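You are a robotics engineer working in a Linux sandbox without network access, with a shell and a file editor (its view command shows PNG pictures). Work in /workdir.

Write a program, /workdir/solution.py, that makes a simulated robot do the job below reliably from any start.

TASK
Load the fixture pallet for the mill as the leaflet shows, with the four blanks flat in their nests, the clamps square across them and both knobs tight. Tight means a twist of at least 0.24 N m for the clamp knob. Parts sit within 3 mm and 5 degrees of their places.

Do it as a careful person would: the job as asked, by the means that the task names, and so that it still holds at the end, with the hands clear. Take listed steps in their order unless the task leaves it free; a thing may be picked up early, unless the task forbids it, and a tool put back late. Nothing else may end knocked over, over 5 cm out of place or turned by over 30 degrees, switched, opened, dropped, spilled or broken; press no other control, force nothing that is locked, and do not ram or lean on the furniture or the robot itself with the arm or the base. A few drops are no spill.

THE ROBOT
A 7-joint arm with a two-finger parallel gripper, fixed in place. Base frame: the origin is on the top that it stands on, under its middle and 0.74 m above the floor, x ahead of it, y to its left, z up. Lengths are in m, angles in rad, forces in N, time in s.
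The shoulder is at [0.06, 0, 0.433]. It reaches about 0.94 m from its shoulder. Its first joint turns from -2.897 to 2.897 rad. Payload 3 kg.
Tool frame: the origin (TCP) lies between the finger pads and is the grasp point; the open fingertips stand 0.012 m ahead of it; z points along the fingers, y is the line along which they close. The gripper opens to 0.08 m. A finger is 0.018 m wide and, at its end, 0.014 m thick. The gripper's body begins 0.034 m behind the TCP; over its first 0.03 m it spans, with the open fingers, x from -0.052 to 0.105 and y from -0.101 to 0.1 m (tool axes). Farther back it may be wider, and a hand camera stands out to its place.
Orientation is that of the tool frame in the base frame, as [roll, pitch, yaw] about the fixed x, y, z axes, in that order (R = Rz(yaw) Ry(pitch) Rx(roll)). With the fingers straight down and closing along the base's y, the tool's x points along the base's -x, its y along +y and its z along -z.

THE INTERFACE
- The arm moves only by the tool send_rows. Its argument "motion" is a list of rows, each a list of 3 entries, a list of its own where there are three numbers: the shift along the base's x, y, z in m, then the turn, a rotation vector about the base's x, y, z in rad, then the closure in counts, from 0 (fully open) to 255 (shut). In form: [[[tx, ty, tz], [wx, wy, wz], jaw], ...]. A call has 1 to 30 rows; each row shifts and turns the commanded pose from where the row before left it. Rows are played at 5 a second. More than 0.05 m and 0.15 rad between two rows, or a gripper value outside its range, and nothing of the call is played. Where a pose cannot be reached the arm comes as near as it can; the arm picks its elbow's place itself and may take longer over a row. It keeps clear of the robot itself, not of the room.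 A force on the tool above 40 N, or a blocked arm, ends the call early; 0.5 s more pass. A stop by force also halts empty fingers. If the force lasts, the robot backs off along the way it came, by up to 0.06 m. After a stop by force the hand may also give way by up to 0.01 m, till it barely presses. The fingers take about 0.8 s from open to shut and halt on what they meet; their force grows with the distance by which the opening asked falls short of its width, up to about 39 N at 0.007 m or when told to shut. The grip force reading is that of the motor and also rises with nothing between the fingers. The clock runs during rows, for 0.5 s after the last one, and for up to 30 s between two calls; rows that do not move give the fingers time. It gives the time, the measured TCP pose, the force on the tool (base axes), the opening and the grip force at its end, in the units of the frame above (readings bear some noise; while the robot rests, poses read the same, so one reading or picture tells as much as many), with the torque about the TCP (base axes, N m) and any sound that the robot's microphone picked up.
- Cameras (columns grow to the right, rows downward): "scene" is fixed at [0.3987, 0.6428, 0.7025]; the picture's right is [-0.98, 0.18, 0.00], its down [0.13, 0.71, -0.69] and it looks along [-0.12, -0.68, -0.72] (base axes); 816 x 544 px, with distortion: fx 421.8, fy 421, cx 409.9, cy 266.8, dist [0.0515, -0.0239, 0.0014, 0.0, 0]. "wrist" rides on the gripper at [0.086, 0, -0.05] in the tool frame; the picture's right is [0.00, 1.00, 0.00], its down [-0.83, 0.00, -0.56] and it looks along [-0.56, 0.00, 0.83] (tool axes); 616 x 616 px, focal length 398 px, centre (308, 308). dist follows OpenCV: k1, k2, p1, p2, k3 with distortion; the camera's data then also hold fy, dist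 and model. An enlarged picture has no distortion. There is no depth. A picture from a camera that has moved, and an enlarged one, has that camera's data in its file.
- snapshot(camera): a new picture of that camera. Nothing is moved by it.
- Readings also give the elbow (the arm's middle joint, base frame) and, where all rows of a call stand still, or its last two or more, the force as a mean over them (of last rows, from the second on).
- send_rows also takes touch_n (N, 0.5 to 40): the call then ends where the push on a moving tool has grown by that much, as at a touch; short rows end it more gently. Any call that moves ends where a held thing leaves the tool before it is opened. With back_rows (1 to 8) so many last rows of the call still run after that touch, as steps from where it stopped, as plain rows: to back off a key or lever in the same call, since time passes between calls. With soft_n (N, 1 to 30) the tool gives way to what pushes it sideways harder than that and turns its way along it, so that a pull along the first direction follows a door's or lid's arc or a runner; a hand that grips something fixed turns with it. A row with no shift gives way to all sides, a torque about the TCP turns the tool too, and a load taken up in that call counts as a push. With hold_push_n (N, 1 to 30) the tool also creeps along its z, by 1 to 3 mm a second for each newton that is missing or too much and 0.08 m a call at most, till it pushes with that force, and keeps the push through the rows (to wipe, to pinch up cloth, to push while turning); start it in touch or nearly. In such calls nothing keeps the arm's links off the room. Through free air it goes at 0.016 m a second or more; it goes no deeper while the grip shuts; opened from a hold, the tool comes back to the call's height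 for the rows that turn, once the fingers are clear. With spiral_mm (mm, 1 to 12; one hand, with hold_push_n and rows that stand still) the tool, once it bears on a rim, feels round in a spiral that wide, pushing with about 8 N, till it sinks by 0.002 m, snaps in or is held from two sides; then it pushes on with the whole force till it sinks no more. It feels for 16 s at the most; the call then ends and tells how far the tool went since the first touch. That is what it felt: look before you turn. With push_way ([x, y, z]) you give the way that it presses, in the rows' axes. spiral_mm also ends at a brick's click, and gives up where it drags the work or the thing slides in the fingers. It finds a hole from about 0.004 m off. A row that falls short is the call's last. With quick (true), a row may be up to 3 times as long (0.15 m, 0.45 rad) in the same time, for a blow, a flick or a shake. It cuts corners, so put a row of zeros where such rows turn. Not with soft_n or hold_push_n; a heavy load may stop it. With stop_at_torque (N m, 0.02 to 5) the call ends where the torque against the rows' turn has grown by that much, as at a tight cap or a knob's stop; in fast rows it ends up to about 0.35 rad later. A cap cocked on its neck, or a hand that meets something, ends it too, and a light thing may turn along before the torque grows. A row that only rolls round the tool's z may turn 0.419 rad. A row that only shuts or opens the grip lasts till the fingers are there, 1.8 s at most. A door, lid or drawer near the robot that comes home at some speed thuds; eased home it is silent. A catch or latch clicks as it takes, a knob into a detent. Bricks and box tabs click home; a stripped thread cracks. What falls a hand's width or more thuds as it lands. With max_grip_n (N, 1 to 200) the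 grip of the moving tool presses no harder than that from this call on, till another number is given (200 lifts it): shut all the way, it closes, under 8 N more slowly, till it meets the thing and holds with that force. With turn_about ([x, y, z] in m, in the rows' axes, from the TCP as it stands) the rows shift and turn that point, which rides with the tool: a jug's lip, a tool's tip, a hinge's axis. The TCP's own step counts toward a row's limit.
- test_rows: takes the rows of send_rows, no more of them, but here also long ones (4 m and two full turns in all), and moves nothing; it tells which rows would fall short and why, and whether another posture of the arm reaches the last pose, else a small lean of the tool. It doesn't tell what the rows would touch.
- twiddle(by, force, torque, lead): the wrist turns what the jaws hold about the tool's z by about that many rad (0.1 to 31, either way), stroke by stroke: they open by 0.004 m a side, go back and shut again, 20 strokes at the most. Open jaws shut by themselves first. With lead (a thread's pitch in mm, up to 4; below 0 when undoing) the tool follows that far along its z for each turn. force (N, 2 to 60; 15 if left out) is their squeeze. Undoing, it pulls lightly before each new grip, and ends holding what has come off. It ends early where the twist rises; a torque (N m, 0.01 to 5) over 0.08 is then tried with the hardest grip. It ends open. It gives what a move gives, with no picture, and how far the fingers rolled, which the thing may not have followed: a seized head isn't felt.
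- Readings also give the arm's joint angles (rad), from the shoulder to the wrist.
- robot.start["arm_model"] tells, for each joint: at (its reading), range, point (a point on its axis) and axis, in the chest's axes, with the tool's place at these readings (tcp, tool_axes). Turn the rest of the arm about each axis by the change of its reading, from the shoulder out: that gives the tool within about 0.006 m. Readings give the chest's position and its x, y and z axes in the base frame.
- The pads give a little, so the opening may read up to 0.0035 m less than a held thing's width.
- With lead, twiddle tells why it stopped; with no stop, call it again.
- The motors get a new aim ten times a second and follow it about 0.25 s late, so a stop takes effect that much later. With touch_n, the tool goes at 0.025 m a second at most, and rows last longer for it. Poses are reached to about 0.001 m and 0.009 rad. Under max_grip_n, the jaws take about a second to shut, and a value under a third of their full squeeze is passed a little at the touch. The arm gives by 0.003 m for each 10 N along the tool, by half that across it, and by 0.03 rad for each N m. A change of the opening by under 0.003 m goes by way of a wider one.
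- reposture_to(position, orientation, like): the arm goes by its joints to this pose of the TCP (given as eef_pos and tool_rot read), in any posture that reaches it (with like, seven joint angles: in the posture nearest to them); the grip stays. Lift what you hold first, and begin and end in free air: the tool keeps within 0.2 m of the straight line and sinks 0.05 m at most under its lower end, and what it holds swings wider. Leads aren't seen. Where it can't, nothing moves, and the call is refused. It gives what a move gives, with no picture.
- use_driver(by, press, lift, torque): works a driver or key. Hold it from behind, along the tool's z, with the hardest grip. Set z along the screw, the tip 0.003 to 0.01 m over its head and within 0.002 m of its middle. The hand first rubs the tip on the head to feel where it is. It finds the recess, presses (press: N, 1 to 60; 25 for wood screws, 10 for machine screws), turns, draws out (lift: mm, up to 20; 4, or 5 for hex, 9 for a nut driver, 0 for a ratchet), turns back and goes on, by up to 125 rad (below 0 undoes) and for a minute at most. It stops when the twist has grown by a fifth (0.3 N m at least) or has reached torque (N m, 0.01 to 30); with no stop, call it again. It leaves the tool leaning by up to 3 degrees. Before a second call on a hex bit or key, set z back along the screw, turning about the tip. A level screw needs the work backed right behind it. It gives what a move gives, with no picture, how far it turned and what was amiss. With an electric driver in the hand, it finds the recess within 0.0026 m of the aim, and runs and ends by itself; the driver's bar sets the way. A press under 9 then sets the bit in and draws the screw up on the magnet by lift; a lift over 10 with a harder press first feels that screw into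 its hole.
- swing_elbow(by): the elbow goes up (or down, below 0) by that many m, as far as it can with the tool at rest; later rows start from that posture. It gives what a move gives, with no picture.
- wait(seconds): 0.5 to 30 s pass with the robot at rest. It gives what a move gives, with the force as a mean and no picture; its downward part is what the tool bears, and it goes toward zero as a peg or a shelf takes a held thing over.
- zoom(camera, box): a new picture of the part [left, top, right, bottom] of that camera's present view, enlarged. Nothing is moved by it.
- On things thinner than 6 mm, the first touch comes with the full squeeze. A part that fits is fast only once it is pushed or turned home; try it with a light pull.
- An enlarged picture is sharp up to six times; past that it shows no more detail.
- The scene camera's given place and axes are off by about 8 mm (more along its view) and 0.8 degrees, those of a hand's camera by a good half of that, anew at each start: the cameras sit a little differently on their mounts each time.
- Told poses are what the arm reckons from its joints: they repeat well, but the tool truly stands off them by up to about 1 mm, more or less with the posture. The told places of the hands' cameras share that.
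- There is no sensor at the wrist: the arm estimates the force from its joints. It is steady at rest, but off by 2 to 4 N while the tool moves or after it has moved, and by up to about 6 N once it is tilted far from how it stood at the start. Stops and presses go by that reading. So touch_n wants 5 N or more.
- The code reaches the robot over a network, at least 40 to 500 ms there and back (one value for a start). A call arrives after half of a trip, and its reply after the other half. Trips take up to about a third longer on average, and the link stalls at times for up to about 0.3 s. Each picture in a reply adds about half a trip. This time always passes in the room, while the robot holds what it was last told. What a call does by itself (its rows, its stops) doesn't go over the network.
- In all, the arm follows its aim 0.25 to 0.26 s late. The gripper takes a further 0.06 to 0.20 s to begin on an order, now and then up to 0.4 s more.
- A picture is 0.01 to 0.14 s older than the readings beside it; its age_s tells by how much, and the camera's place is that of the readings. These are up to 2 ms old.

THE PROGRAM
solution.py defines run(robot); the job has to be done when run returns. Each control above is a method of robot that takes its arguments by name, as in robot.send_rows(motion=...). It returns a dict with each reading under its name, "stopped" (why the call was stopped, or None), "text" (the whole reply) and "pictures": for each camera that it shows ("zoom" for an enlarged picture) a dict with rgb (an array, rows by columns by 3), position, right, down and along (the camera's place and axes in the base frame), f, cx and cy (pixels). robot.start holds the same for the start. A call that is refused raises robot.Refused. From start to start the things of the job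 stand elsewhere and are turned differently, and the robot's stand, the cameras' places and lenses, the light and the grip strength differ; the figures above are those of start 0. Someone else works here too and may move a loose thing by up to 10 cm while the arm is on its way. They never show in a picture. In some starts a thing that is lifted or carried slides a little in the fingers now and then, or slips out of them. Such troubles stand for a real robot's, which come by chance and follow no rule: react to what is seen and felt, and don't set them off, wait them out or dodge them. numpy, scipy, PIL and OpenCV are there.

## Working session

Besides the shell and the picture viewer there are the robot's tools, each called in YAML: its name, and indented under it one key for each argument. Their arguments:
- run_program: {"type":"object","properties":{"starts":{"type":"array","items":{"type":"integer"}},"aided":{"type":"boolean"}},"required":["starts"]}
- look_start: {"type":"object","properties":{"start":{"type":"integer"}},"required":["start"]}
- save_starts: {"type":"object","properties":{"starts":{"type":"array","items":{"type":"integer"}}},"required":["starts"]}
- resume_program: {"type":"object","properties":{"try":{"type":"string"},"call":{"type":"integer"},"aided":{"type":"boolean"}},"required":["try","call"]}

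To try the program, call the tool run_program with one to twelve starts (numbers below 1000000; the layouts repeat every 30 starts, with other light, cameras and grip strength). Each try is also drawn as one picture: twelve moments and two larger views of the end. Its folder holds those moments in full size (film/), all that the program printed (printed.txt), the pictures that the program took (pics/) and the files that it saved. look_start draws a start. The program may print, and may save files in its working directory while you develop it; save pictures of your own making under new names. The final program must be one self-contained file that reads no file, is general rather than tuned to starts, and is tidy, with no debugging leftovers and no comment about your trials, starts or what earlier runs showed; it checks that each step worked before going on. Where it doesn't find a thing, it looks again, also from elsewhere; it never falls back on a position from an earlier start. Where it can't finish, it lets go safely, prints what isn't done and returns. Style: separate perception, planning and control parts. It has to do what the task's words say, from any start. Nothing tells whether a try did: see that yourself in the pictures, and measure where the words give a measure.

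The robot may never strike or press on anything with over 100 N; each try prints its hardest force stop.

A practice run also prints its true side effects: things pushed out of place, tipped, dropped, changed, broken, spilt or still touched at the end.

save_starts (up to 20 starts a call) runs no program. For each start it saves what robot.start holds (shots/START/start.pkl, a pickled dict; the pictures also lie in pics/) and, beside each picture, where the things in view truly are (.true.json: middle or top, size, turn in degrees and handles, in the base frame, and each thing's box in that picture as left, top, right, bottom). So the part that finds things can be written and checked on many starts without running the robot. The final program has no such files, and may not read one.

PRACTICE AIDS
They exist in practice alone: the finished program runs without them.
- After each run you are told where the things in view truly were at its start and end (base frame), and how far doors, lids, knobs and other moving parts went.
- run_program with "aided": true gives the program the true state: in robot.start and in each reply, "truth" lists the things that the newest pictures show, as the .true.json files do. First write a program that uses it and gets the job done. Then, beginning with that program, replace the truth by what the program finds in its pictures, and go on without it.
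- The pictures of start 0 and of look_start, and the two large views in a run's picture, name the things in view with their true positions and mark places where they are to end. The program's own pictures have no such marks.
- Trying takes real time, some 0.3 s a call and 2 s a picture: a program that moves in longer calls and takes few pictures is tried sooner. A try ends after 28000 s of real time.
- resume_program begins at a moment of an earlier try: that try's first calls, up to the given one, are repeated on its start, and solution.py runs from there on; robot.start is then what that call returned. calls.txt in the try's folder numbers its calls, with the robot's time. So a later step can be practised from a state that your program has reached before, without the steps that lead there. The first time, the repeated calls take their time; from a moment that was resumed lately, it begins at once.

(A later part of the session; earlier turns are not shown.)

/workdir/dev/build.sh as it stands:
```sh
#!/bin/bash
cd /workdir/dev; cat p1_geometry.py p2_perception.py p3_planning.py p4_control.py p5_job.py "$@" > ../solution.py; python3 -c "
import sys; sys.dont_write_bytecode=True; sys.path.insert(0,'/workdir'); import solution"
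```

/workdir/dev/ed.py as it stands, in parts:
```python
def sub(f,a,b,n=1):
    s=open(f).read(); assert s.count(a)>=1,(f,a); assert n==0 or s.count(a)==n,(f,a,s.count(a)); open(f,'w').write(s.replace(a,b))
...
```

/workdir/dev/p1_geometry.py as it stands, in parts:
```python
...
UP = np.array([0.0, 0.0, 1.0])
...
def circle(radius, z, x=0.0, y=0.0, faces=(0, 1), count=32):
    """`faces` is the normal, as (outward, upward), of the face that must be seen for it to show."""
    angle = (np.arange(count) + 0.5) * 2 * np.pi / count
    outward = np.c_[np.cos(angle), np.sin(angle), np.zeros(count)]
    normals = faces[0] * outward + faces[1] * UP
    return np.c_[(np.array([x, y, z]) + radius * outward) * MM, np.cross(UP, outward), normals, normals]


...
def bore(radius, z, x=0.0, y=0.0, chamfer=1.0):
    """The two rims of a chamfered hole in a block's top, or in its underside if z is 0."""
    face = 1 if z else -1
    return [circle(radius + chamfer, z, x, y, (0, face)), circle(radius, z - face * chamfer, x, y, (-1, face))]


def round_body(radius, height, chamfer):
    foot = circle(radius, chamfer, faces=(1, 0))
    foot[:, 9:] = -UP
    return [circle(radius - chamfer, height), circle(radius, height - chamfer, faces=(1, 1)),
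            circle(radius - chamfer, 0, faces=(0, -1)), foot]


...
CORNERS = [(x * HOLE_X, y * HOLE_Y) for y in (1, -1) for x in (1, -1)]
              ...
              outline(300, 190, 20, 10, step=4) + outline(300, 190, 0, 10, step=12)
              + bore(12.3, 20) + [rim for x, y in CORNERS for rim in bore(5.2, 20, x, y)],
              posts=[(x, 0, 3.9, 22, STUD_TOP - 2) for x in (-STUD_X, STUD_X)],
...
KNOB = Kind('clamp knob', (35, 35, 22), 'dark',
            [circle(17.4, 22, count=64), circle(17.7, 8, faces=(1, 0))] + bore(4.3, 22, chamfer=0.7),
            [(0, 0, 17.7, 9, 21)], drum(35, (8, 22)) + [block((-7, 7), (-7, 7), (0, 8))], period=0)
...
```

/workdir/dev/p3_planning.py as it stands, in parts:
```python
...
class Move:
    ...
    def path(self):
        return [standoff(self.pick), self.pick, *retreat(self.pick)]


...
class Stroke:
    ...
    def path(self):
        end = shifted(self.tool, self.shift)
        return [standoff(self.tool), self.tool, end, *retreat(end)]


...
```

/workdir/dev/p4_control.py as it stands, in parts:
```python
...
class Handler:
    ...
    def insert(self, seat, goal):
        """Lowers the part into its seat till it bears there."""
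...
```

```bash
cd /workdir/dev; cat p4_control.py
```

```text
# ======================================================================================
# Control: rows for the arm, the fingers and the camera
# ======================================================================================

class Setback(Exception):
    """A try at a step went wrong; the step may be tried again."""


class Missing(Setback):
    """A part is not where it should be, and has to be looked for round that place."""

    def __init__(self, thing, why):
        super().__init__(f'the {thing.kind.name} {why}')
        self.thing = thing


class Arm:
    """Sends rows, and keeps track of the pose last commanded (aim) and the pose last read (tool)."""
    ROW_SHIFT, ROW_TURN = 0.045, 0.14
    SHUT = 255

    def __init__(self, robot):
        self.robot, self.camera = robot, Camera()
        self.jaw = 0
        self._note(robot.start)
        self.aim = self.tool

    def _note(self, reply):
        self.tool = pose_of(reply['eef_pos'], Rotation.from_euler('xyz', reply['tool_rot']).as_rotvec())
        self.opening, self.force = reply['grip_width'], np.array(reply['ft_force'])
        self.joints = np.array(reply['joint angles'])
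        return reply

    def _rows(self, poses):
        return [[(end[:3, 3] - start[:3, 3]).tolist(), turn_between(start, end).tolist(), self.jaw]
                for start, end in zip([self.aim] + poses, poses)]

    def play(self, poses, **options):
        """Goes through the poses, a row each. Returns why it was stopped, or None."""
        for first in range(0, len(poses), 30):
            part = poses[first:first + 30]
            reply = self._note(self.robot.send_rows(motion=self._rows(part), **options))
            shift, turn = self.tool[:3, 3] - part[-1][:3, 3], turn_between(part[-1], self.tool)
            if reply['stopped'] or np.linalg.norm(shift) > 12 * MM or np.linalg.norm(turn) > 0.08:
                self.aim = self.tool
                return reply['stopped'] or 'fell short'
            if np.linalg.norm(shift) > 2.5 * MM or np.linalg.norm(turn) > 0.02:
                self.aim = self.tool
            else:
                self.aim = between(part[-1], self.tool, [0.35])[0]
        return None

    def glide(self, waypoints, pace=1.0, **options):
        """Goes straight from waypoint to waypoint, easing in and out of each."""
        poses = []
        for start, end in zip([self.aim] + waypoints, waypoints):
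            shift, turn = extent_of(start, end)
            if shift < 1e-5 and turn < 1e-4:
                continue
            rows = int(np.ceil(max(shift / self.ROW_SHIFT, turn / self.ROW_TURN) / pace))
            steps = np.r_[0.3, 0.7, np.ones(rows - 1), 0.6, 0.25] if rows > 1 else np.ones(2)
            poses += between(start, end, np.cumsum(steps) / steps.sum())
        return self.play(poses + [waypoints[-1]], **options)

    def creep(self, end, step, touch):
        """Goes slowly in a straight line and stops at a touch of so many newtons."""
        rows = max(1, int(np.ceil(extent_of(self.aim, end)[0] / step)))
        return self.play(between(self.aim, end, np.arange(1, rows + 1) / rows), touch_n=touch)

    def feel_in(self, push, spiral):
        """Presses down and feels round for the hole that the held part just misses."""
        self.call('send_rows', motion=self._rows([self.aim] * 2), hold_push_n=push, spiral_mm=spiral,
                  push_way=[0, 0, -1])

    def settle(self, end, within=0.6 * MM):
        """Takes up what is left of the error at a pose in free air."""
        for _ in range(3):
            if (np.linalg.norm(end[:2, 3] - self.tool[:2, 3]) < within
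                    and np.linalg.norm(turn_between(self.tool, end)) < 0.007):
                return
            self.aim = between(self.aim, self.tool, [0.6])[0]
            self.play([end, end])

    def can_follow(self, waypoints):
        poses = [pose for start, end in zip([self.aim] + waypoints, waypoints)
                 for pose in between(start, end, np.linspace(0, 1, int(extent_of(start, end)[1] / 1.0) + 2)[1:])]
        try:
            return not self.robot.test_rows(motion=self._rows(poses)).get('would fall short')
        except self.robot.Refused:
            return False

    def unwind(self):
        """Rolls the hand till the last joint is back in the middle of its range."""
        angle = -self.joints[6]
        self.play([self.aim @ level_pose(0, 0, 0, angle * fraction)
                   for fraction in np.linspace(0, 1, int(abs(angle) / self.ROW_TURN) + 2)[1:]])

    def set_opening(self, opening):
        """Sets the fingers for the rows to come."""
        self.jaw = int(np.clip(round(self.SHUT * (1 - opening / 0.08)), 0, self.SHUT))

    def work_fingers(self, opening):
        """Opens or shuts the fingers with the arm at rest."""
        self.set_opening(opening)
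        self._note(self.robot.send_rows(motion=self._rows([self.aim] * 3)))

    def call(self, control, **arguments):
        """Runs one of the robot's own routines, which leaves the hand wherever it ends."""
        reply = self._note(getattr(self.robot, control)(**arguments))
        self.aim = self.tool
        return reply

    def look(self):
        return View(self.camera, self.robot.snapshot(camera='wrist')['pictures']['wrist'], self.tool, self.opening)


class Handler:
    """Takes parts, carries them and puts them in, and checks each of these by sight and touch."""
    TIGHT = 0.4             # N m, well over the 0.24 N m asked for
    THREAD_LEAD = 1.25      # mm

    def __init__(self, arm, bench):
        self.arm, self.bench = arm, bench
        self.held = None        # the thing in the fingers,
        self.load = None        # its pose in the tool's frame,
        self.grip = None        # and how it was taken
        self.blocked = []       # poses that the fingers were kept from reaching

    def way_to(self, end, beyond=()):
        """Waypoints to a pose that the arm can follow, and go on from through those beyond; None if there are none."""
        choices = islice(routes(self.bench, self.arm.tool, end, self.held, self.load), 3 if beyond else 10)
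        return next((way for way in choices if self.arm.can_follow([*way, *beyond])), None)

    def choose(self, choices):
        """The first of the moves, strokes or places whose path the arm can follow, or None."""
        tried = []
        for choice in choices:
            start, contact, *rest = choice.path
            if len(tried) < 30 and not any(np.allclose(contact, pose, atol=3 * MM) for pose in tried + self.blocked):
                tried.append(contact)
                if self.way_to(start, [contact, *rest]):
                    return choice
        return None

    def travel(self, end):
        """Moves through free air."""
        way = self.way_to(end)
        if not way:
            self.stand_tall()
            way = self.way_to(end)
        if not way:
            raise Setback('the arm finds no way')
        stopped = self.arm.glide(way, HANDLING[self.held.kind].pace if self.held else 1.0)
        self.check_hold()
        if stopped:
            raise Setback(f'the arm was stopped on its way: {stopped}')

    def stand_tall(self):
        """Raises the hand, and brings the arm into its plainest posture."""
        arm = self.arm
        arm.glide([at_height(arm.aim, 0.25)], 0.4)
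        self.check_hold()
        bearing = bearing_of(self.bench.pallet[:3, 3]) if self.bench.pallet is not None else 0.0
        pose = stance(bench_point(bearing, 0.4) + 0.3 * UP, bearing)
        try:
            arm.call('reposture_to', position=pose[:3, 3].tolist(), like=[bearing, 0, 0, 2.4, 0, 0.7, 0],
                     orientation=Rotation.from_matrix(pose[:3, :3]).as_euler('xyz').tolist())
        except arm.robot.Refused:
            arm.call('swing_elbow', by=0.3)
        self.check_hold()

    def look_down_on(self, point, distance):
        if not self.held:
            self.arm.set_opening(0.08)
        self.travel(overview(self.bench, point, distance))
        return self.arm.look()

    def look_round(self, point, distance):
        """Pictures of a point from above and, where the arm gets there, from two sides."""
        views = [self.look_down_on(point, distance)]
        for side in (1, -1):
            tool = next(filter(self.way_to, islice(side_views(self.bench, point, distance, side), 8)), None)
            if tool is not None:
                self.travel(tool)
                views.append(self.arm.look())
        return views

    def check_hold(self):
        """Follows the held part, and raises Missing if the fingers no longer stand at its width."""
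        if self.held:
            self.held.pose = self.arm.tool @ self.load
            if not -4.5 * MM < self.arm.opening - self.grip.width < 2.5 * MM:
                raise Missing(self.release(), 'is not in the fingers')

    def release(self):
        """Opens the fingers and draws them back."""
        arm, thing, self.held = self.arm, self.held, None
        arm.work_fingers(max(self.grip.opening, arm.opening))
        has_room = clearance(apply(standoff(arm.aim), BODY_SKIN), self.bench.leaflet) > 0
        arm.glide([standoff(arm.aim) if has_room else shifted(arm.aim, 0.06 * UP)], 0.4)
        return thing

    def reach_for(self, tool, gap):
        """Brings the fingers along themselves to a pose, feeling their way over the last stretch."""
        arm, near = self.arm, standoff(tool, gap)
        if not arm.glide([near], 0.4):
            arm.settle(near)
            arm.creep(tool, 3 * MM, 8)
        return np.linalg.norm(arm.tool[:3, 3] - tool[:3, 3])

    def grasp(self, move):
        """Grips the part where a close picture shows it."""
        arm, thing, kind, hold = self.arm, move.thing, move.thing.kind, move.grip.hold
        others = self.bench.boxes(but=thing)
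        arm.set_opening(move.grip.opening)
        self.travel(standoff(move.pick))
        fit = fit_level(arm.look(), kind, move.start, 5, others)
        if fit.samples < 35:    # it is all but hidden from here
            fit.pose = move.start
        elif fit.support < SEEN or abs(wrap(yaw_of(fit.pose) - yaw_of(move.start))) > 15 * DEG:
            raise Missing(thing, 'is not where it was')
        self.grip = move.grip
        if self.reach_for(fit.pose @ hold, (hold[2, 3] - kind.height - 0.018) / hold[2, 2]) > 2.5 * MM:
            self.blocked.append(move.pick)
            self.release()
            raise Missing(thing, 'could not be reached by the fingers')
        arm.work_fingers(0)
        self.held, self.load = thing, inverse(arm.tool) @ fit.pose
        self.check_hold()
        span = move.grip.for_part((3, 2, 0, 0, 0, 2 if kind.period else 0))
        fit = fit_pose(arm.look(), kind, thing.pose, span, hiders=others)
        if fit.support > SEEN:
            self.load = inverse(arm.tool) @ fit.pose

    def pick(self, move):
        """Grips the part and lifts it clear."""
        self.grasp(move)
        self.arm.glide(retreat(self.arm.aim), 0.3)
        self.check_hold()

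    def measure_load(self, slide=8):
        """Sees how the part sits in the fingers by now, having slid by so many mm at most. Returns the picture."""
        view, kind = self.arm.look(), self.held.kind
        span, slack = (3, 0, slide, 0, 6, 0), (0.7, 0.5, 3, 0.3, 2, 0.5 if kind.period else 0)
        fit = fit_pose(view, kind, view.tool @ self.load, self.grip.for_part(span), self.grip.for_part(slack),
                       self.bench.boxes(but=self.held))
        if fit.support < 0.6 * SEEN:
            raise Setback(f'the {kind.name} sits askew in the fingers')
        self.held.pose, self.load = fit.pose, inverse(view.tool) @ fit.pose
        return view

    def line_up(self, seat, goal):
        """Brings the part just over its guide. Returns the tool's pose at which the part will be home."""
        arm, bench = self.arm, self.bench
        lead_in = seat.lead_in * MM
        self.travel(shifted(goal, (lead_in + 0.016) * UP) @ inverse(self.load))
        view = self.measure_load()
        parts = [box for thing in bench.things for box in placed(thing.pose, thing.kind.boxes)]
        pallet = fit_pose(view, PALLET, bench.pallet, (2, 2, 0, 0, 0, 0), (0.3, 0.3, 0, 0, 0, 0), parts)
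        if pallet.samples > 60 and pallet.support < 0.2:
            raise Setback('the pallet is not where it was')
        home = pallet.pose @ inverse(bench.pallet) @ goal @ inverse(self.load)
        entry = shifted(home, (lead_in + 4 * MM) * UP)
        stopped = arm.creep(entry, 4 * MM, 10)
        self.check_hold()
        if stopped:
            raise Setback(f'something is in the way of the {seat.kind.name}')
        arm.settle(entry)
        self.check_hold()
        return home

    def height_left(self, seat, home, goal):
        """How far the part still is over its goal: by the hand's pose, and by a picture where that is in doubt."""
        self.check_hold()
        if abs(self.arm.tool[2, 3] - home[2, 3]) > 1.2 * MM:
            self.measure_load(max(8, seat.lead_in + (home[2, 3] - self.arm.tool[2, 3]) / MM + 2))
        return self.held.pose[2, 3] - goal[2, 3]

    def insert(self, seat, goal):
        """Lowers the part into its seat till it bears there."""
        arm = self.arm
        for _ in range(3):
            home = self.line_up(seat, goal)
            past_home = shifted(home, -4 * MM * UP)
            arm.creep(past_home, 1.2 * MM, 10)
            left = self.height_left(seat, home, goal)
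            if left > 1.5 * MM:
                arm.feel_in(12, 3)
                arm.creep(shifted(arm.aim, (past_home[2, 3] - arm.aim[2, 3]) * UP), 1.2 * MM, 10)
                left = self.height_left(seat, home, goal)
            if abs(left) < 1.5 * MM:
                return
            arm.glide([shifted(arm.aim, (seat.lead_in * MM + 0.01) * UP)], 0.2)
            self.check_hold()
        raise Setback(f'the {seat.kind.name} does not go into its place')

    def set_on(self, seat, goal):
        """Sets the knob on the end of its stud, and keeps the fingers on it."""
        self.arm.creep(self.line_up(seat, goal), 0.7 * MM, 7)
        self.check_hold()

    def tighten(self, goal):
        """Turns the held knob down its stud till it is tight, and lets go."""
        arm, knob, self.held = self.arm, self.held, None
        home = (goal @ self.grip.hold)[:3, 3]
        knob.pose, tight = goal, False
        for _ in range(8):
            stopped = arm.call('twiddle', by=31, lead=self.THREAD_LEAD, torque=self.TIGHT)['stopped']
            arm.work_fingers(max(arm.opening, KNOB.width + 12 * MM))
            tight = 'torque asked for' in (stopped or '')
            if tight:
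                break
            arm.settle(stance((*home[:2], max(arm.tool[2, 3], home[2])), heading_of(arm.tool)))
        arm.glide([standoff(arm.aim)], 0.4)
        arm.unwind()
        if not tight:
            raise Missing(knob, 'did not screw down tight')

    def turn_to(self, goal):
        """Turns the held part on its stud without lifting it, and lets go."""
        self.arm.creep(goal @ inverse(self.load), 2 * MM, 15)
        self.arm.settle(goal @ inverse(self.load))
        self.check_hold()
        self.release()

    def free_ground(self):
        """Looks for bare mat within easy reach."""
        bearing = bearing_of(self.bench.pallet[:3, 3]) - 35 * DEG
        return bare_mat(self.look_down_on(bench_point(bearing, 0.44), 0.45), self.bench.level)

    def set_down(self, ground):
        """Puts the held part down on the mat."""
        place = self.choose(resting_places(self.bench, self.held, inverse(self.load), self.grip.opening, *ground))
        if not place:
            raise Setback(f'there is no room to put the {self.held.kind.name} down')
        self.put_down(place.pose)

    def put_down(self, goal):
        """Lowers the held part onto level ground, and lets go."""
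        self.travel(shifted(goal, 0.015 * UP) @ inverse(self.load))
        self.arm.creep(shifted(goal, -4 * MM * UP) @ inverse(self.load), 1.2 * MM, 7)
        self.check_hold()
        self.held.pose = goal
        self.release()

    def turn_back(self):
        """Counts the held part as what a quarter turn back makes of it, so that it will be put down that way."""
        kind = self.held.kind
        self.held.kind, self.load = kind.righted, self.load @ kind.frame @ inverse(kind.righted.frame)
        self.check_hold()

    def stroke(self, stroke):
        """Draws a part along, or pushes it over, with the shut fingertips."""
        arm = self.arm
        arm.set_opening(0)
        self.travel(standoff(stroke.tool))
        self.blocked.append(stroke.tool)
        arm.creep(standoff(stroke.tool, 6 * MM), 5 * MM, 8)
        if np.linalg.norm(arm.tool[:3, 3] - stroke.tool[:3, 3]) < 8 * MM:
            arm.creep(shifted(stroke.tool, -stroke.press * UP), 1 * MM, 6)
        arm.glide([shifted(arm.aim, -0.4 * stroke.press * UP)])
        arm.creep(shifted(arm.aim, stroke.shift), 4 * MM, 18)
        arm.glide(retreat(arm.aim), 0.4)
        stroke.thing.pose = shifted(stroke.thing.pose, stroke.shift)
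```

```bash
cd /workdir/dev; cat p5_job.py; cat dbg.py
```

```text
# ======================================================================================
# The job: find everything, then go through the leaflet's steps
# ======================================================================================

class Stuck(Exception):
    """The job cannot go on."""


class Job:
    TRIES = 30              # at one step, counting each thing done to make a part easier to take

    def __init__(self, robot):
        self.arm, self.bench = Arm(robot), Bench()
        self.handler = Handler(self.arm, self.bench)
        self.seats = leaflet_steps()
        self.last_seen = {}     # for each kind of which a part has gone missing, where that was
        self.stray = None       # a part that was found out of place; it is used first

    # ---- finding things

    def survey(self):
        """Finds the pallet, calibrates the camera on it, and finds the leaflet and the parts."""
        arm, bench, handler = self.arm, self.bench, self.handler
        arm.glide([at_height(arm.aim, 0.42)])
        views, sightings = [], []
        for bearings in ((25, -10, -45), (-80,), (60, 95)):
            views += [handler.look_down_on(bench_point(bearing * DEG, 0.45), 0.56) for bearing in bearings]
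            arm.camera.learn_mat(views)
            sightings = [(fit, view) for view in views for fit in find_parts(view, PALLET, 0, view.eye[:2, 3], 0.4)]
            if sightings:
                break
        else:
            raise Setback('the pallet was not found')
        pallet = max(sightings, key=lambda sighting: sighting[0].support)[0].pose
        bench.pallet = max(alike(pallet, np.pi), key=lambda pose: pose[:2, 0] @ (pose[:2, 3] - SHOULDER[:2]))
        views.append(handler.look_down_on(bench.pallet[:3, 3], 0.5))
        bench.leaflet = find_leaflet(views, bench.pallet)
        close = []
        for x, distance, heading, tilt in ((0, 0.3, 0, -34), (-0.07, 0.22, 0, 5), (0.06, 0.25, 80, 0),
                                           (0.08, 0.24, -80, 0), (-0.08, 0.24, -80, -15)):
            handler.travel(viewpoint(apply(bench.pallet, (x, 0, 0.02)), distance,
                                     yaw_of(bench.pallet) + heading * DEG, tilt * DEG))
            close.append(arm.look())
        bench.pallet, misfit = calibrate(arm.camera, close + [views[-1]] + [view for _, view in sightings], bench.pallet)
        if misfit > 1.0:
            raise Setback('the pictures of the pallet do not agree')
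        bench.leaflet = find_leaflet(views, bench.pallet)
        self.take_stock(views + [handler.look_down_on(apply(bench.pallet, (x, 0, 0)), 0.42) for x in (-0.3, 0.3)])
        blanks = [thing.pose for thing in bench.loose(BLANK) if thing.pose[2, 3] > bench.level + TRAY_FLOOR / 2]
        if len(blanks) == STOCK[BLANK]:
            middle = np.mean(blanks, axis=0)[:2, 3]
            bench.things.append(Thing(TRAY, level_pose(*middle, bench.level, yaw_of(blanks[0]))))

    def lose(self, thing):
        self.bench.things.remove(thing)
        self.last_seen[thing.kind.upright] = thing.pose[:3, 3]

    def take_stock(self, views):
        """Forgets the loose things that the pictures do not bear out, and adds those that they show."""
        bench = self.bench
        for thing in list(bench.things):
            seeing = [view for view in views if view.frames(thing.kind, thing.pose)]
            if seeing and not thing.fitted and thing is not self.stray and all(
                    fit_level(view, thing.kind, thing.pose, 2, bench.boxes(but=thing)).support < SEEN for view in seeing):
                self.lose(thing)
        for kind in STOCK:
            for pose in self.sightings(kind, views) if bench.lacks(kind) else ():
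                if bench.lacks(kind) and not bench.taken(kind, pose):
                    bench.things.append(Thing(kind, pose))

    def sightings(self, kind, views):
        """The poses at which the pictures show a kind, the surest first."""
        if kind is PIN:
            for rack in self.bench.loose(RACK):
                yield from find_pins(views, rack.pose)
            return
        for floor, ground in ((TRAY_FLOOR, 'yellow'), (0, 'mat'))[kind is not BLANK:]:
            fits = [fit for view in views
                    for fit in find_parts(view, kind, self.bench.level + floor, view.eye[:2, 3], 0.45, ground)]
            yield from (fit.pose for fit in sorted(fits, key=lambda fit: -fit.support))

    def identify(self, views, seat, spot):
        """The part for the seat that the pictures show out of place round the spot, borne out from close by; or None."""
        bench, kind = self.bench, seat.kind

        def find(pictures, around, radius, hints=()):
            likely = [pose for pose in bench.holders(seat) if np.linalg.norm((pose[:3, 3] - around)[:2]) < radius]
            return find_anyhow(pictures, kind, bench.boxes(), bench.level, around, radius, likely, hints)

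        for sighting in find(views, spot, 0.16)[:3]:
            if sighting.support > 0.25 and not (kind.period and sighting.support > SURE):
                close = self.handler.look_round(sighting.centre, 0.15 + 0.7 * kind.length)
                sighting = next(iter(find(close, sighting.centre, CLOSE, [sighting])), None)
            if sighting and sighting.support > FOUND:
                return Thing(sighting.kind, sighting.pose)
        return None

    def search(self, seat):
        """Looks for a missing part where it was last seen, and then ever farther round."""
        bench, kind = self.bench, seat.kind
        centre = np.r_[self.last_seen.pop(kind, bench.pallet[:3, 3])[:2], bench.level + 0.022]
        for distance, spot in product((0.33, 0.27), search_spots(bench, centre)):
            if not bench.lacks(kind) or (distance < 0.33 and bench.loose(kind)):
                break
            try:
                views = self.handler.look_round(spot, distance)
                self.stray = self.identify(views, seat, spot)
            except Setback:
                continue
            bench.things += [self.stray] if self.stray else []
            self.take_stock(views)
        self.last_seen.pop(kind, None)
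        if not bench.loose(kind):
            raise Stuck(f'no loose {kind.name} was found')

    def recheck_pallet(self):
        bench = self.bench
        view = self.handler.look_down_on(bench.pallet[:3, 3], 0.36)
        fits = ([fit_level(view, PALLET, bench.pallet, 10)]
                + find_parts(view, PALLET, bench.level, bench.pallet[:2, 3], 0.12))
        fit = max(fits, key=lambda fit: fit.support)
        pose = min(alike(fit.pose, np.pi), key=lambda pose: abs(wrap(yaw_of(pose) - yaw_of(bench.pallet))))
        if fit.support > SEEN and apart(pose, bench.pallet) > 1 * MM:
            bench.move_pallet(pose)

    # ---- making a part easier to take; each of these tells whether it could be done

    def relay(self, thing):
        """Brings the part to a free spot as it is."""
        move = self.handler.choose(picks(self.bench, thing, all_grips(thing.kind)))
        if move:
            ground = self.handler.free_ground()
            self.handler.pick(move)
            self.handler.set_down(ground)
        return bool(move)

    def stand_up(self, thing):
        move = self.handler.choose(picks(self.bench, thing, turning_grips(thing.kind)))
        if move:
            ground = self.handler.free_ground()
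            self.handler.pick(move)
            self.handler.turn_back()
            self.handler.set_down(ground)
        return bool(move)

    def nudge(self, choices):
        stroke = self.handler.choose(choices)
        if stroke:
            self.handler.stroke(stroke)
            self.lose(stroke.thing)
        return bool(stroke)

    def tip_over(self, thing):
        on_edge = thing.kind is not thing.kind.upright and thing.kind not in TURNING_HOLDS
        return on_edge and self.bench.is_on_mat(thing) and self.nudge(tip_overs(self.bench, thing))

    def drag(self, thing):
        return self.nudge(drags(self.bench, thing))

    def lay_beside(self, thing, seat):
        """Lays a nest bar beside a seat that is so near the leaflet that the bar has to go in by its rib."""
        move = (seat.kind is NEST_BAR and is_cramped(self.bench, thing, seat)
                and self.handler.choose(moves_to_seat(self.bench, thing, replace(seat, y=0.48 * seat.y))))
        if move:
            self.handler.pick(move)
            self.handler.put_down(move.goal)
        return bool(move)

    def ease(self, things, seat):
        for thing in things:
            if self.lay_beside(thing, seat) or any(
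                    remedy(thing) for remedy in (self.stand_up, self.tip_over, self.relay, self.drag)):
                self.stray = thing
                return
        self.stray = None
        self.handler.blocked.clear()
        raise Setback(f'the {seat.kind.name} lies where the fingers cannot get at it')

    # ---- the steps

    def is_seated(self, view, seat, thing):
        kind = seat.kind
        fit = fit_pose(view, kind, seat.goal_near(self.bench.pallet, thing.pose),
                       (4, 4, 0, 0, 0, 4 if kind.period else 0), hiders=self.bench.boxes(but=thing))
        return fit.support > SEEN and seat.holds(self.bench.pallet, kind, fit.pose)

    def square_clamp(self, x):
        """Makes sure that the clamp on the stud at that x is square, before its knob locks it."""
        bench, handler = self.bench, self.handler
        seat = next(seat for seat in self.seats if seat.kind is CLAMP and seat.x == x)
        clamp, goal = seat.thing, seat.goal_near(bench.pallet, seat.thing.pose)
        for _ in range(4):
            view = handler.look_down_on(goal[:3, 3], 0.22)
            fit = max((fit_level(view, CLAMP, goal @ level_pose(0, 0, 0, turn * DEG), 3, bench.boxes(but=clamp))
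                       for turn in sorted(range(-88, 90, 8), key=abs)), key=lambda fit: round(fit.support, 1))
            if fit.support < SEEN or abs(wrap(yaw_of(fit.pose) - yaw_of(goal))) < 2.5 * DEG:
                clamp.pose = goal
                return
            clamp.pose = fit.pose
            move = handler.choose(ranked(
                replace(move, cost=move.cost + strain(bench, clamp, seat.goal_near(bench.pallet, move.start)
                                                      @ move.grip.hold, move.grip.opening))
                for move in picks(bench, clamp, all_grips(CLAMP))))
            if not move:
                break
            try:
                handler.grasp(move)
                handler.turn_to(seat.goal_near(bench.pallet, move.start))
            except Missing as setback:
                print(f'Setback: {setback}.')
        raise Setback('the bridge clamp is not square')

    def advance(self, seat):
        """One try at a step: fits the part, or else does what has to be done before it can be fitted."""
        bench, handler, kind = self.bench, self.handler, seat.kind
        if handler.held:
            self.stray = handler.held
            handler.set_down(handler.free_ground())
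            self.recheck_pallet()
        if bench.lacks(kind) and (kind in self.last_seen or not bench.loose(kind)):
            self.search(seat)
        things = [self.stray] if self.stray in bench.loose(kind) else bench.loose(kind)
        thing = things[0]
        if kind is KNOB:
            self.square_clamp(seat.x)
        if kind is KNOB and any(seat.holds(bench.pallet, thing.kind, shifted(thing.pose, -rise * MM * UP))
                                for rise in (0, 4, 8)):
            move = handler.choose(picks(bench, thing, usual_grips(KNOB)))
            if not move:
                raise Setback('the hand has no room at the clamp knob')
            handler.grasp(move)
            handler.tighten(seat.pose(bench.pallet))
        elif not seat.holds(bench.pallet, thing.kind, thing.pose):
            move = handler.choose(ranked(move for thing in things for move in moves_to_seat(bench, thing, seat)))
            if not move:
                return self.ease(things, seat)
            thing = move.thing
            handler.pick(move)
            if kind is KNOB:
                handler.set_on(seat, move.goal)
                handler.tighten(move.goal)
            else:
                handler.insert(seat, move.goal)
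                handler.release()
            thing.pose = move.goal
            if not self.is_seated(self.arm.look(), seat, thing):
                raise Missing(thing, 'is not seen in its place')
        thing.pose, thing.fitted, seat.thing = seat.goal_near(bench.pallet, thing.pose), True, thing

    def complete(self, seat):
        for _ in range(self.TRIES):
            try:
                self.advance(seat)
            except Setback as setback:
                print(f'Setback: {setback}.')
                if isinstance(setback, Missing):
                    self.lose(setback.thing)
            if seat.thing:
                return
        raise Stuck(f'the {seat.kind.name} could not be fitted')

    def finish(self):
        """Lets go of anything held, takes the hand clear, and says what is not done."""
        arm, handler = self.arm, self.handler
        try:
            if handler.held:
                handler.set_down(handler.free_ground())
        except Setback:
            if handler.held:
                arm.creep(shifted(arm.aim, -(handler.held.pose[2, 3] + 5 * MM) * UP), 3 * MM, 7)
                handler.release()
        arm.glide([at_height(arm.aim, 0.22)])
        undone = Counter(seat.kind.name for seat in self.seats if not seat.thing)
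        if undone:
            print('Not done: ' + ', '.join(f'{count} x {name}' for name, count in undone.items()) + '.')
        else:
            print('The pallet is loaded and both knobs are tight.')


def run(robot):
    job = Job(robot)
    try:
        job.survey()
        for seat in job.seats:
            job.complete(seat)
    except (Setback, Stuck, robot.Refused) as trouble:
        print(f'Giving up: {trouble}.')
    job.finish()


# ---------------- development logging (not part of the final program) ----------------
import pickle, time, traceback
np.set_printoptions(precision=2, suppress=True, linewidth=200)
LOG=[]; FITS=[]; NPIC=[0]
import builtins
_OUT=[]
def print(*a):
    t=' '.join(str(x) for x in a); _OUT.append(t)
    if t.startswith(('Giving','Not done','The pallet is','Traceback')): builtins.print(t)
def ps(p): return '(%.1f %.1f %.1f; %.1f lean %.1f)'%(*p[:3,3]*1000,yaw_of(p)/DEG,lean_of(p)/DEG)
def kkey(k): return k.name if k.upright is k else k.name+'#%d'%k.upright.toppled.index(k)
class Spy:
    def __init__(s,r): s._r=r; s.Refused=r.Refused; s.start=r.start; s.n=0; s.keep(r.start,'start',{})
    def keep(s,d,tag,kw):
        e={k:v for k,v in d.items() if k!='pictures'}; e['tag']=tag; e['kw']=kw; e['n']=s.n
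        e['pictures']={c:{k:v for k,v in p.items() if k!='rgb'} for c,p in d.get('pictures',{}).items()}
        LOG.append(e)
    def __getattr__(s,name):
        def f(**kw):
            d=getattr(s._r,name)(**kw); s.n+=1; s.keep(d,name,kw)
            if d.get('pictures'): NPIC[0]+=1
            if name=='test_rows':
                if d.get('would fall short'): print('      [%d] test:'%s.n,d['would fall short'][:90])
            elif 'eef_pos' in d:
                known=('t:','eef_pos','tool_rot','ft_force','moment','grip_width','finger_force','joint angles','elbow','chest','mean force','joints allow','stops so far')
                extra=[l.replace('the force on the tool changed by as much as was asked','touch').split('; the commanded pose now')[0] for l in d['text'].split('\n') if not l.startswith(known)]
                o={k:v for k,v in kw.items() if k!='motion'}
                if extra or set(o)-{'touch_n'}: print('      [%d] t%.0f'%(s.n,d['t']),name,o,np.array(d['eef_pos'])*1000,'F',d['ft_force'],'M',d['moment'],'w%.1f'%(d['grip_width']*1000),extra)
            return d
        return f
_fit_pose=fit_pose
QUIET=[0]
def fit_pose(view,kind,guess,span,slack=None,hiders=()):
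    f=_fit_pose(view,kind,guess,span,slack,hiders)
    if not QUIET[0]:
        d=inverse(guess)@f.pose
        print('    fit #%d'%view.n,kind.name,'d',d[:3,3]*1000,turn_between(np.eye(4),d)/DEG,'s%.2f n%d'%(f.support,f.samples))
        FITS.append(dict(n=view.n,kind=kkey(kind),guess=guess,pose=f.pose,span=span,slack=slack,hiders=list(hiders),mount=view.camera.mount,mat=view.camera.mat))
    return f
_look=Arm.look
def look(self):
    v=_look(self); v.n=NPIC[0]-1; return v
Arm.look=look
def quiet(fn):
    def g(*a,**k):
        QUIET[0]+=1
        try: return fn(*a,**k)
        finally: QUIET[0]-=1
    return g
find_parts=quiet(find_parts); _cal=quiet(calibrate)
def calibrate(camera,views,pallet):
    p,m=_cal(camera,views,pallet); d=inverse(NOMINAL_MOUNT)@camera.mount
    print('calibrated',ps(p),'misfit %.2f'%m,d[:3,3]*1000,turn_between(np.eye(4),d)*1000,len(views)); return p,m
def after(cls,name,fn):
    old=getattr(cls,name)
    def g(self,*a,**k):
        r=old(self,*a,**k); fn(self,r,*a,**k); return r
    setattr(cls,name,g)
def before(cls,name,fn):
    old=getattr(cls,name)
    def g(self,*a,**k):
        fn(self,*a,**k); return old(self,*a,**k)
    setattr(cls,name,g)
def stock(s): return ' '.join('%s(%.0f,%.0f)'%(t.kind.name.split()[-1],*t.pose[:2,3]*1000) for t in s.bench.things if not t.fitted)
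Job.take_stock=quiet(Job.take_stock)
after(Job,'take_stock',lambda s,r,v: print('stock #%d'%v[-1].n,stock(s)))
STATES={}
def dump(s,seat):
    b=s.bench; k=s.seats.index(seat)
    STATES[k]=dict(call=s.arm.robot.n,k=k,pallet=b.pallet,leaflet=b.leaflet,things=[(kkey(t.kind),t.pose,t.fitted) for t in b.things],mount=s.arm.camera.mount,mat=s.arm.camera.mat,jaw=s.arm.jaw)
    print('== %d'%k,seat.kind.name,seat.x,seat.y,'call',s.arm.robot.n,'cpu %.0f'%time.process_time())
before(Job,'complete',dump)
before(Handler,'grasp',lambda s,m: print('  pick',ps(m.start),'hold',m.grip.hold[:3,3]*1000,kkey(m.thing.kind),'turn %.0f tilt %.0f open %.0f cost %.1f'%(wrist_turn(m.pick)/DEG,np.arccos(min(1,-m.pick[2,2]))/DEG,m.grip.opening*1000,m.cost),'put turn %.0f'%(wrist_turn(m.goal@m.grip.hold)/DEG) if m.goal is not None else 'RELAY'))
after(Handler,'pick',lambda s,r,m: print('    held w%.1f'%(s.arm.opening*1000),'load',s.load[:3,3]*1000,'q',s.arm.joints))
after(Handler,'height_left',lambda s,r,seat,home,goal: print('    left %.1f'%(r*1000),(s.arm.tool[:3,3]-home[:3,3])*1000))
after(Handler,'put_down',lambda s,r,g: print('    set down',ps(g)))
before(Handler,'stroke',lambda s,k: print('  STROKE',kkey(k.thing.kind),ps(k.thing.pose),'tool',k.tool[:3,3]*1000,k.tool[:3,2],'shift',k.shift*1000,'press',k.press,'cost %.1f'%k.cost))
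SEARCHES=[]; _find=quiet(find_anyhow)
def find_anyhow(views,kind,boxes,level,around,radius,likely,hints=()):
    t=time.process_time(); r=_find(views,kind,boxes,level,around,radius,likely,hints)
    SEARCHES.append(dict(views=[v.n for v in views],kind=kkey(kind),boxes=boxes,level=level,around=around,radius=radius,likely=likely,hints=[(kkey(h.kind),h.pose) for h in hints],mount=views[0].camera.mount,mat=views[0].camera.mat,found=[(kkey(x.kind),x.pose,x.support) for x in r[:3]]))
    print('  FIND %d'%(len(SEARCHES)-1),'v%d'%len(views),'at (%.0f,%.0f) r%.0f'%(*around[:2]*1000,radius*1000),'%.0fs:'%(time.process_time()-t),' '.join('%s(%.0f,%.0f,%.0f l%.0f)%.2f'%(kkey(x.kind).split()[-1],*x.centre*1000,lean_of(x.pose)/DEG,x.support) for x in r[:3]))
    return r
_sq=Job.square_clamp
def square_clamp(s,x):
    global fit_level
    old=fit_level; fit_level=quiet(old)
    try: return _sq(s,x)
    finally: fit_level=old
Job.square_clamp=square_clamp
RESUME=None
def resume(job):
    st=RESUME; KINDS={kkey(k):k for k in globals().values() if isinstance(k,Kind)}; b=job.bench
    b.pallet=st['pallet']; b.leaflet=st['leaflet']; b.things=[Thing(KINDS[n],p,f) for n,p,f in st['things']]
    job.arm.camera.mount=st['mount']; job.arm.camera.mat=st['mat']; job.arm.jaw=st['jaw']
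    for seat in job.seats[:st['k']]: seat.thing=min((t for t in b.things if t.fitted and t.kind is seat.kind),key=lambda t: apart(t.pose,seat.pose(b.pallet)))
_survey=Job.survey; _complete=Job.complete
Job.survey=lambda s: resume(s) if RESUME else _survey(s)
Job.complete=lambda s,seat: None if seat.thing else _complete(s,seat)
_run=run
def run(robot):
    try: _run(Spy(robot))
    except Exception: print(traceback.format_exc())
    finally:
        for n,o in (('log',LOG),('fits',FITS),('states',STATES),('searches',SEARCHES)): pickle.dump(o,open(n+'.pkl','wb'))
        print('END cpu %.0f'%time.process_time()); open('dbg.txt','w').write('\n'.join(_OUT)+'\n')
STOP=[None]
_c2=Job.complete
def _complete2(s,seat):
    if STOP[0] is not None and s.seats.index(seat)>STOP[0]: raise Stuck('practice stop')
    return _c2(s,seat)
Job.complete=_complete2
```

```bash
cd /workdir/dev; cat > /tmp/e.py <<'E'
import sys; sys.path.insert(0,'/workdir/dev')
from ed import sub
f='p1_geometry.py'
sub(f,'''def round_body(radius, height, chamfer):
    foot = circle(radius, chamfer, faces=(1, 0))
    foot[:, 9:] = -UP
    return [circle(radius - chamfer, height), circle(radius, height - chamfer, faces=(1, 1)),
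            circle(radius - chamfer, 0, faces=(0, -1)), foot]
''','''def rim(radius, z, face, count=32):
    """The edge between a cylinder's flank and its top (face 1) or underside (face -1)."""
    edge = circle(radius, z, faces=(1, 0), count=count)
    edge[:, 9:] = face * UP
    return edge


def round_body(radius, height, chamfer):
    return [circle(radius - chamfer, height), circle(radius, height - chamfer, faces=(1, 1)),
            circle(radius - chamfer, 0, faces=(0, -1)), rim(radius, chamfer, -1)]
''')
sub(f,"[rim for x, y in CORNERS for rim in bore(5.2, 20, x, y)]","[edge for x, y in CORNERS for edge in bore(5.2, 20, x, y)]")
sub(f,"[circle(17.4, 22, count=64), circle(17.7, 8, faces=(1, 0))]","[rim(17.4, 22, 1, count=64), circle(17.7, 8, faces=(1, 0))]")
E
python3 /tmp/e.py; ./build.sh dbg.py
```

```text
(no output)
```

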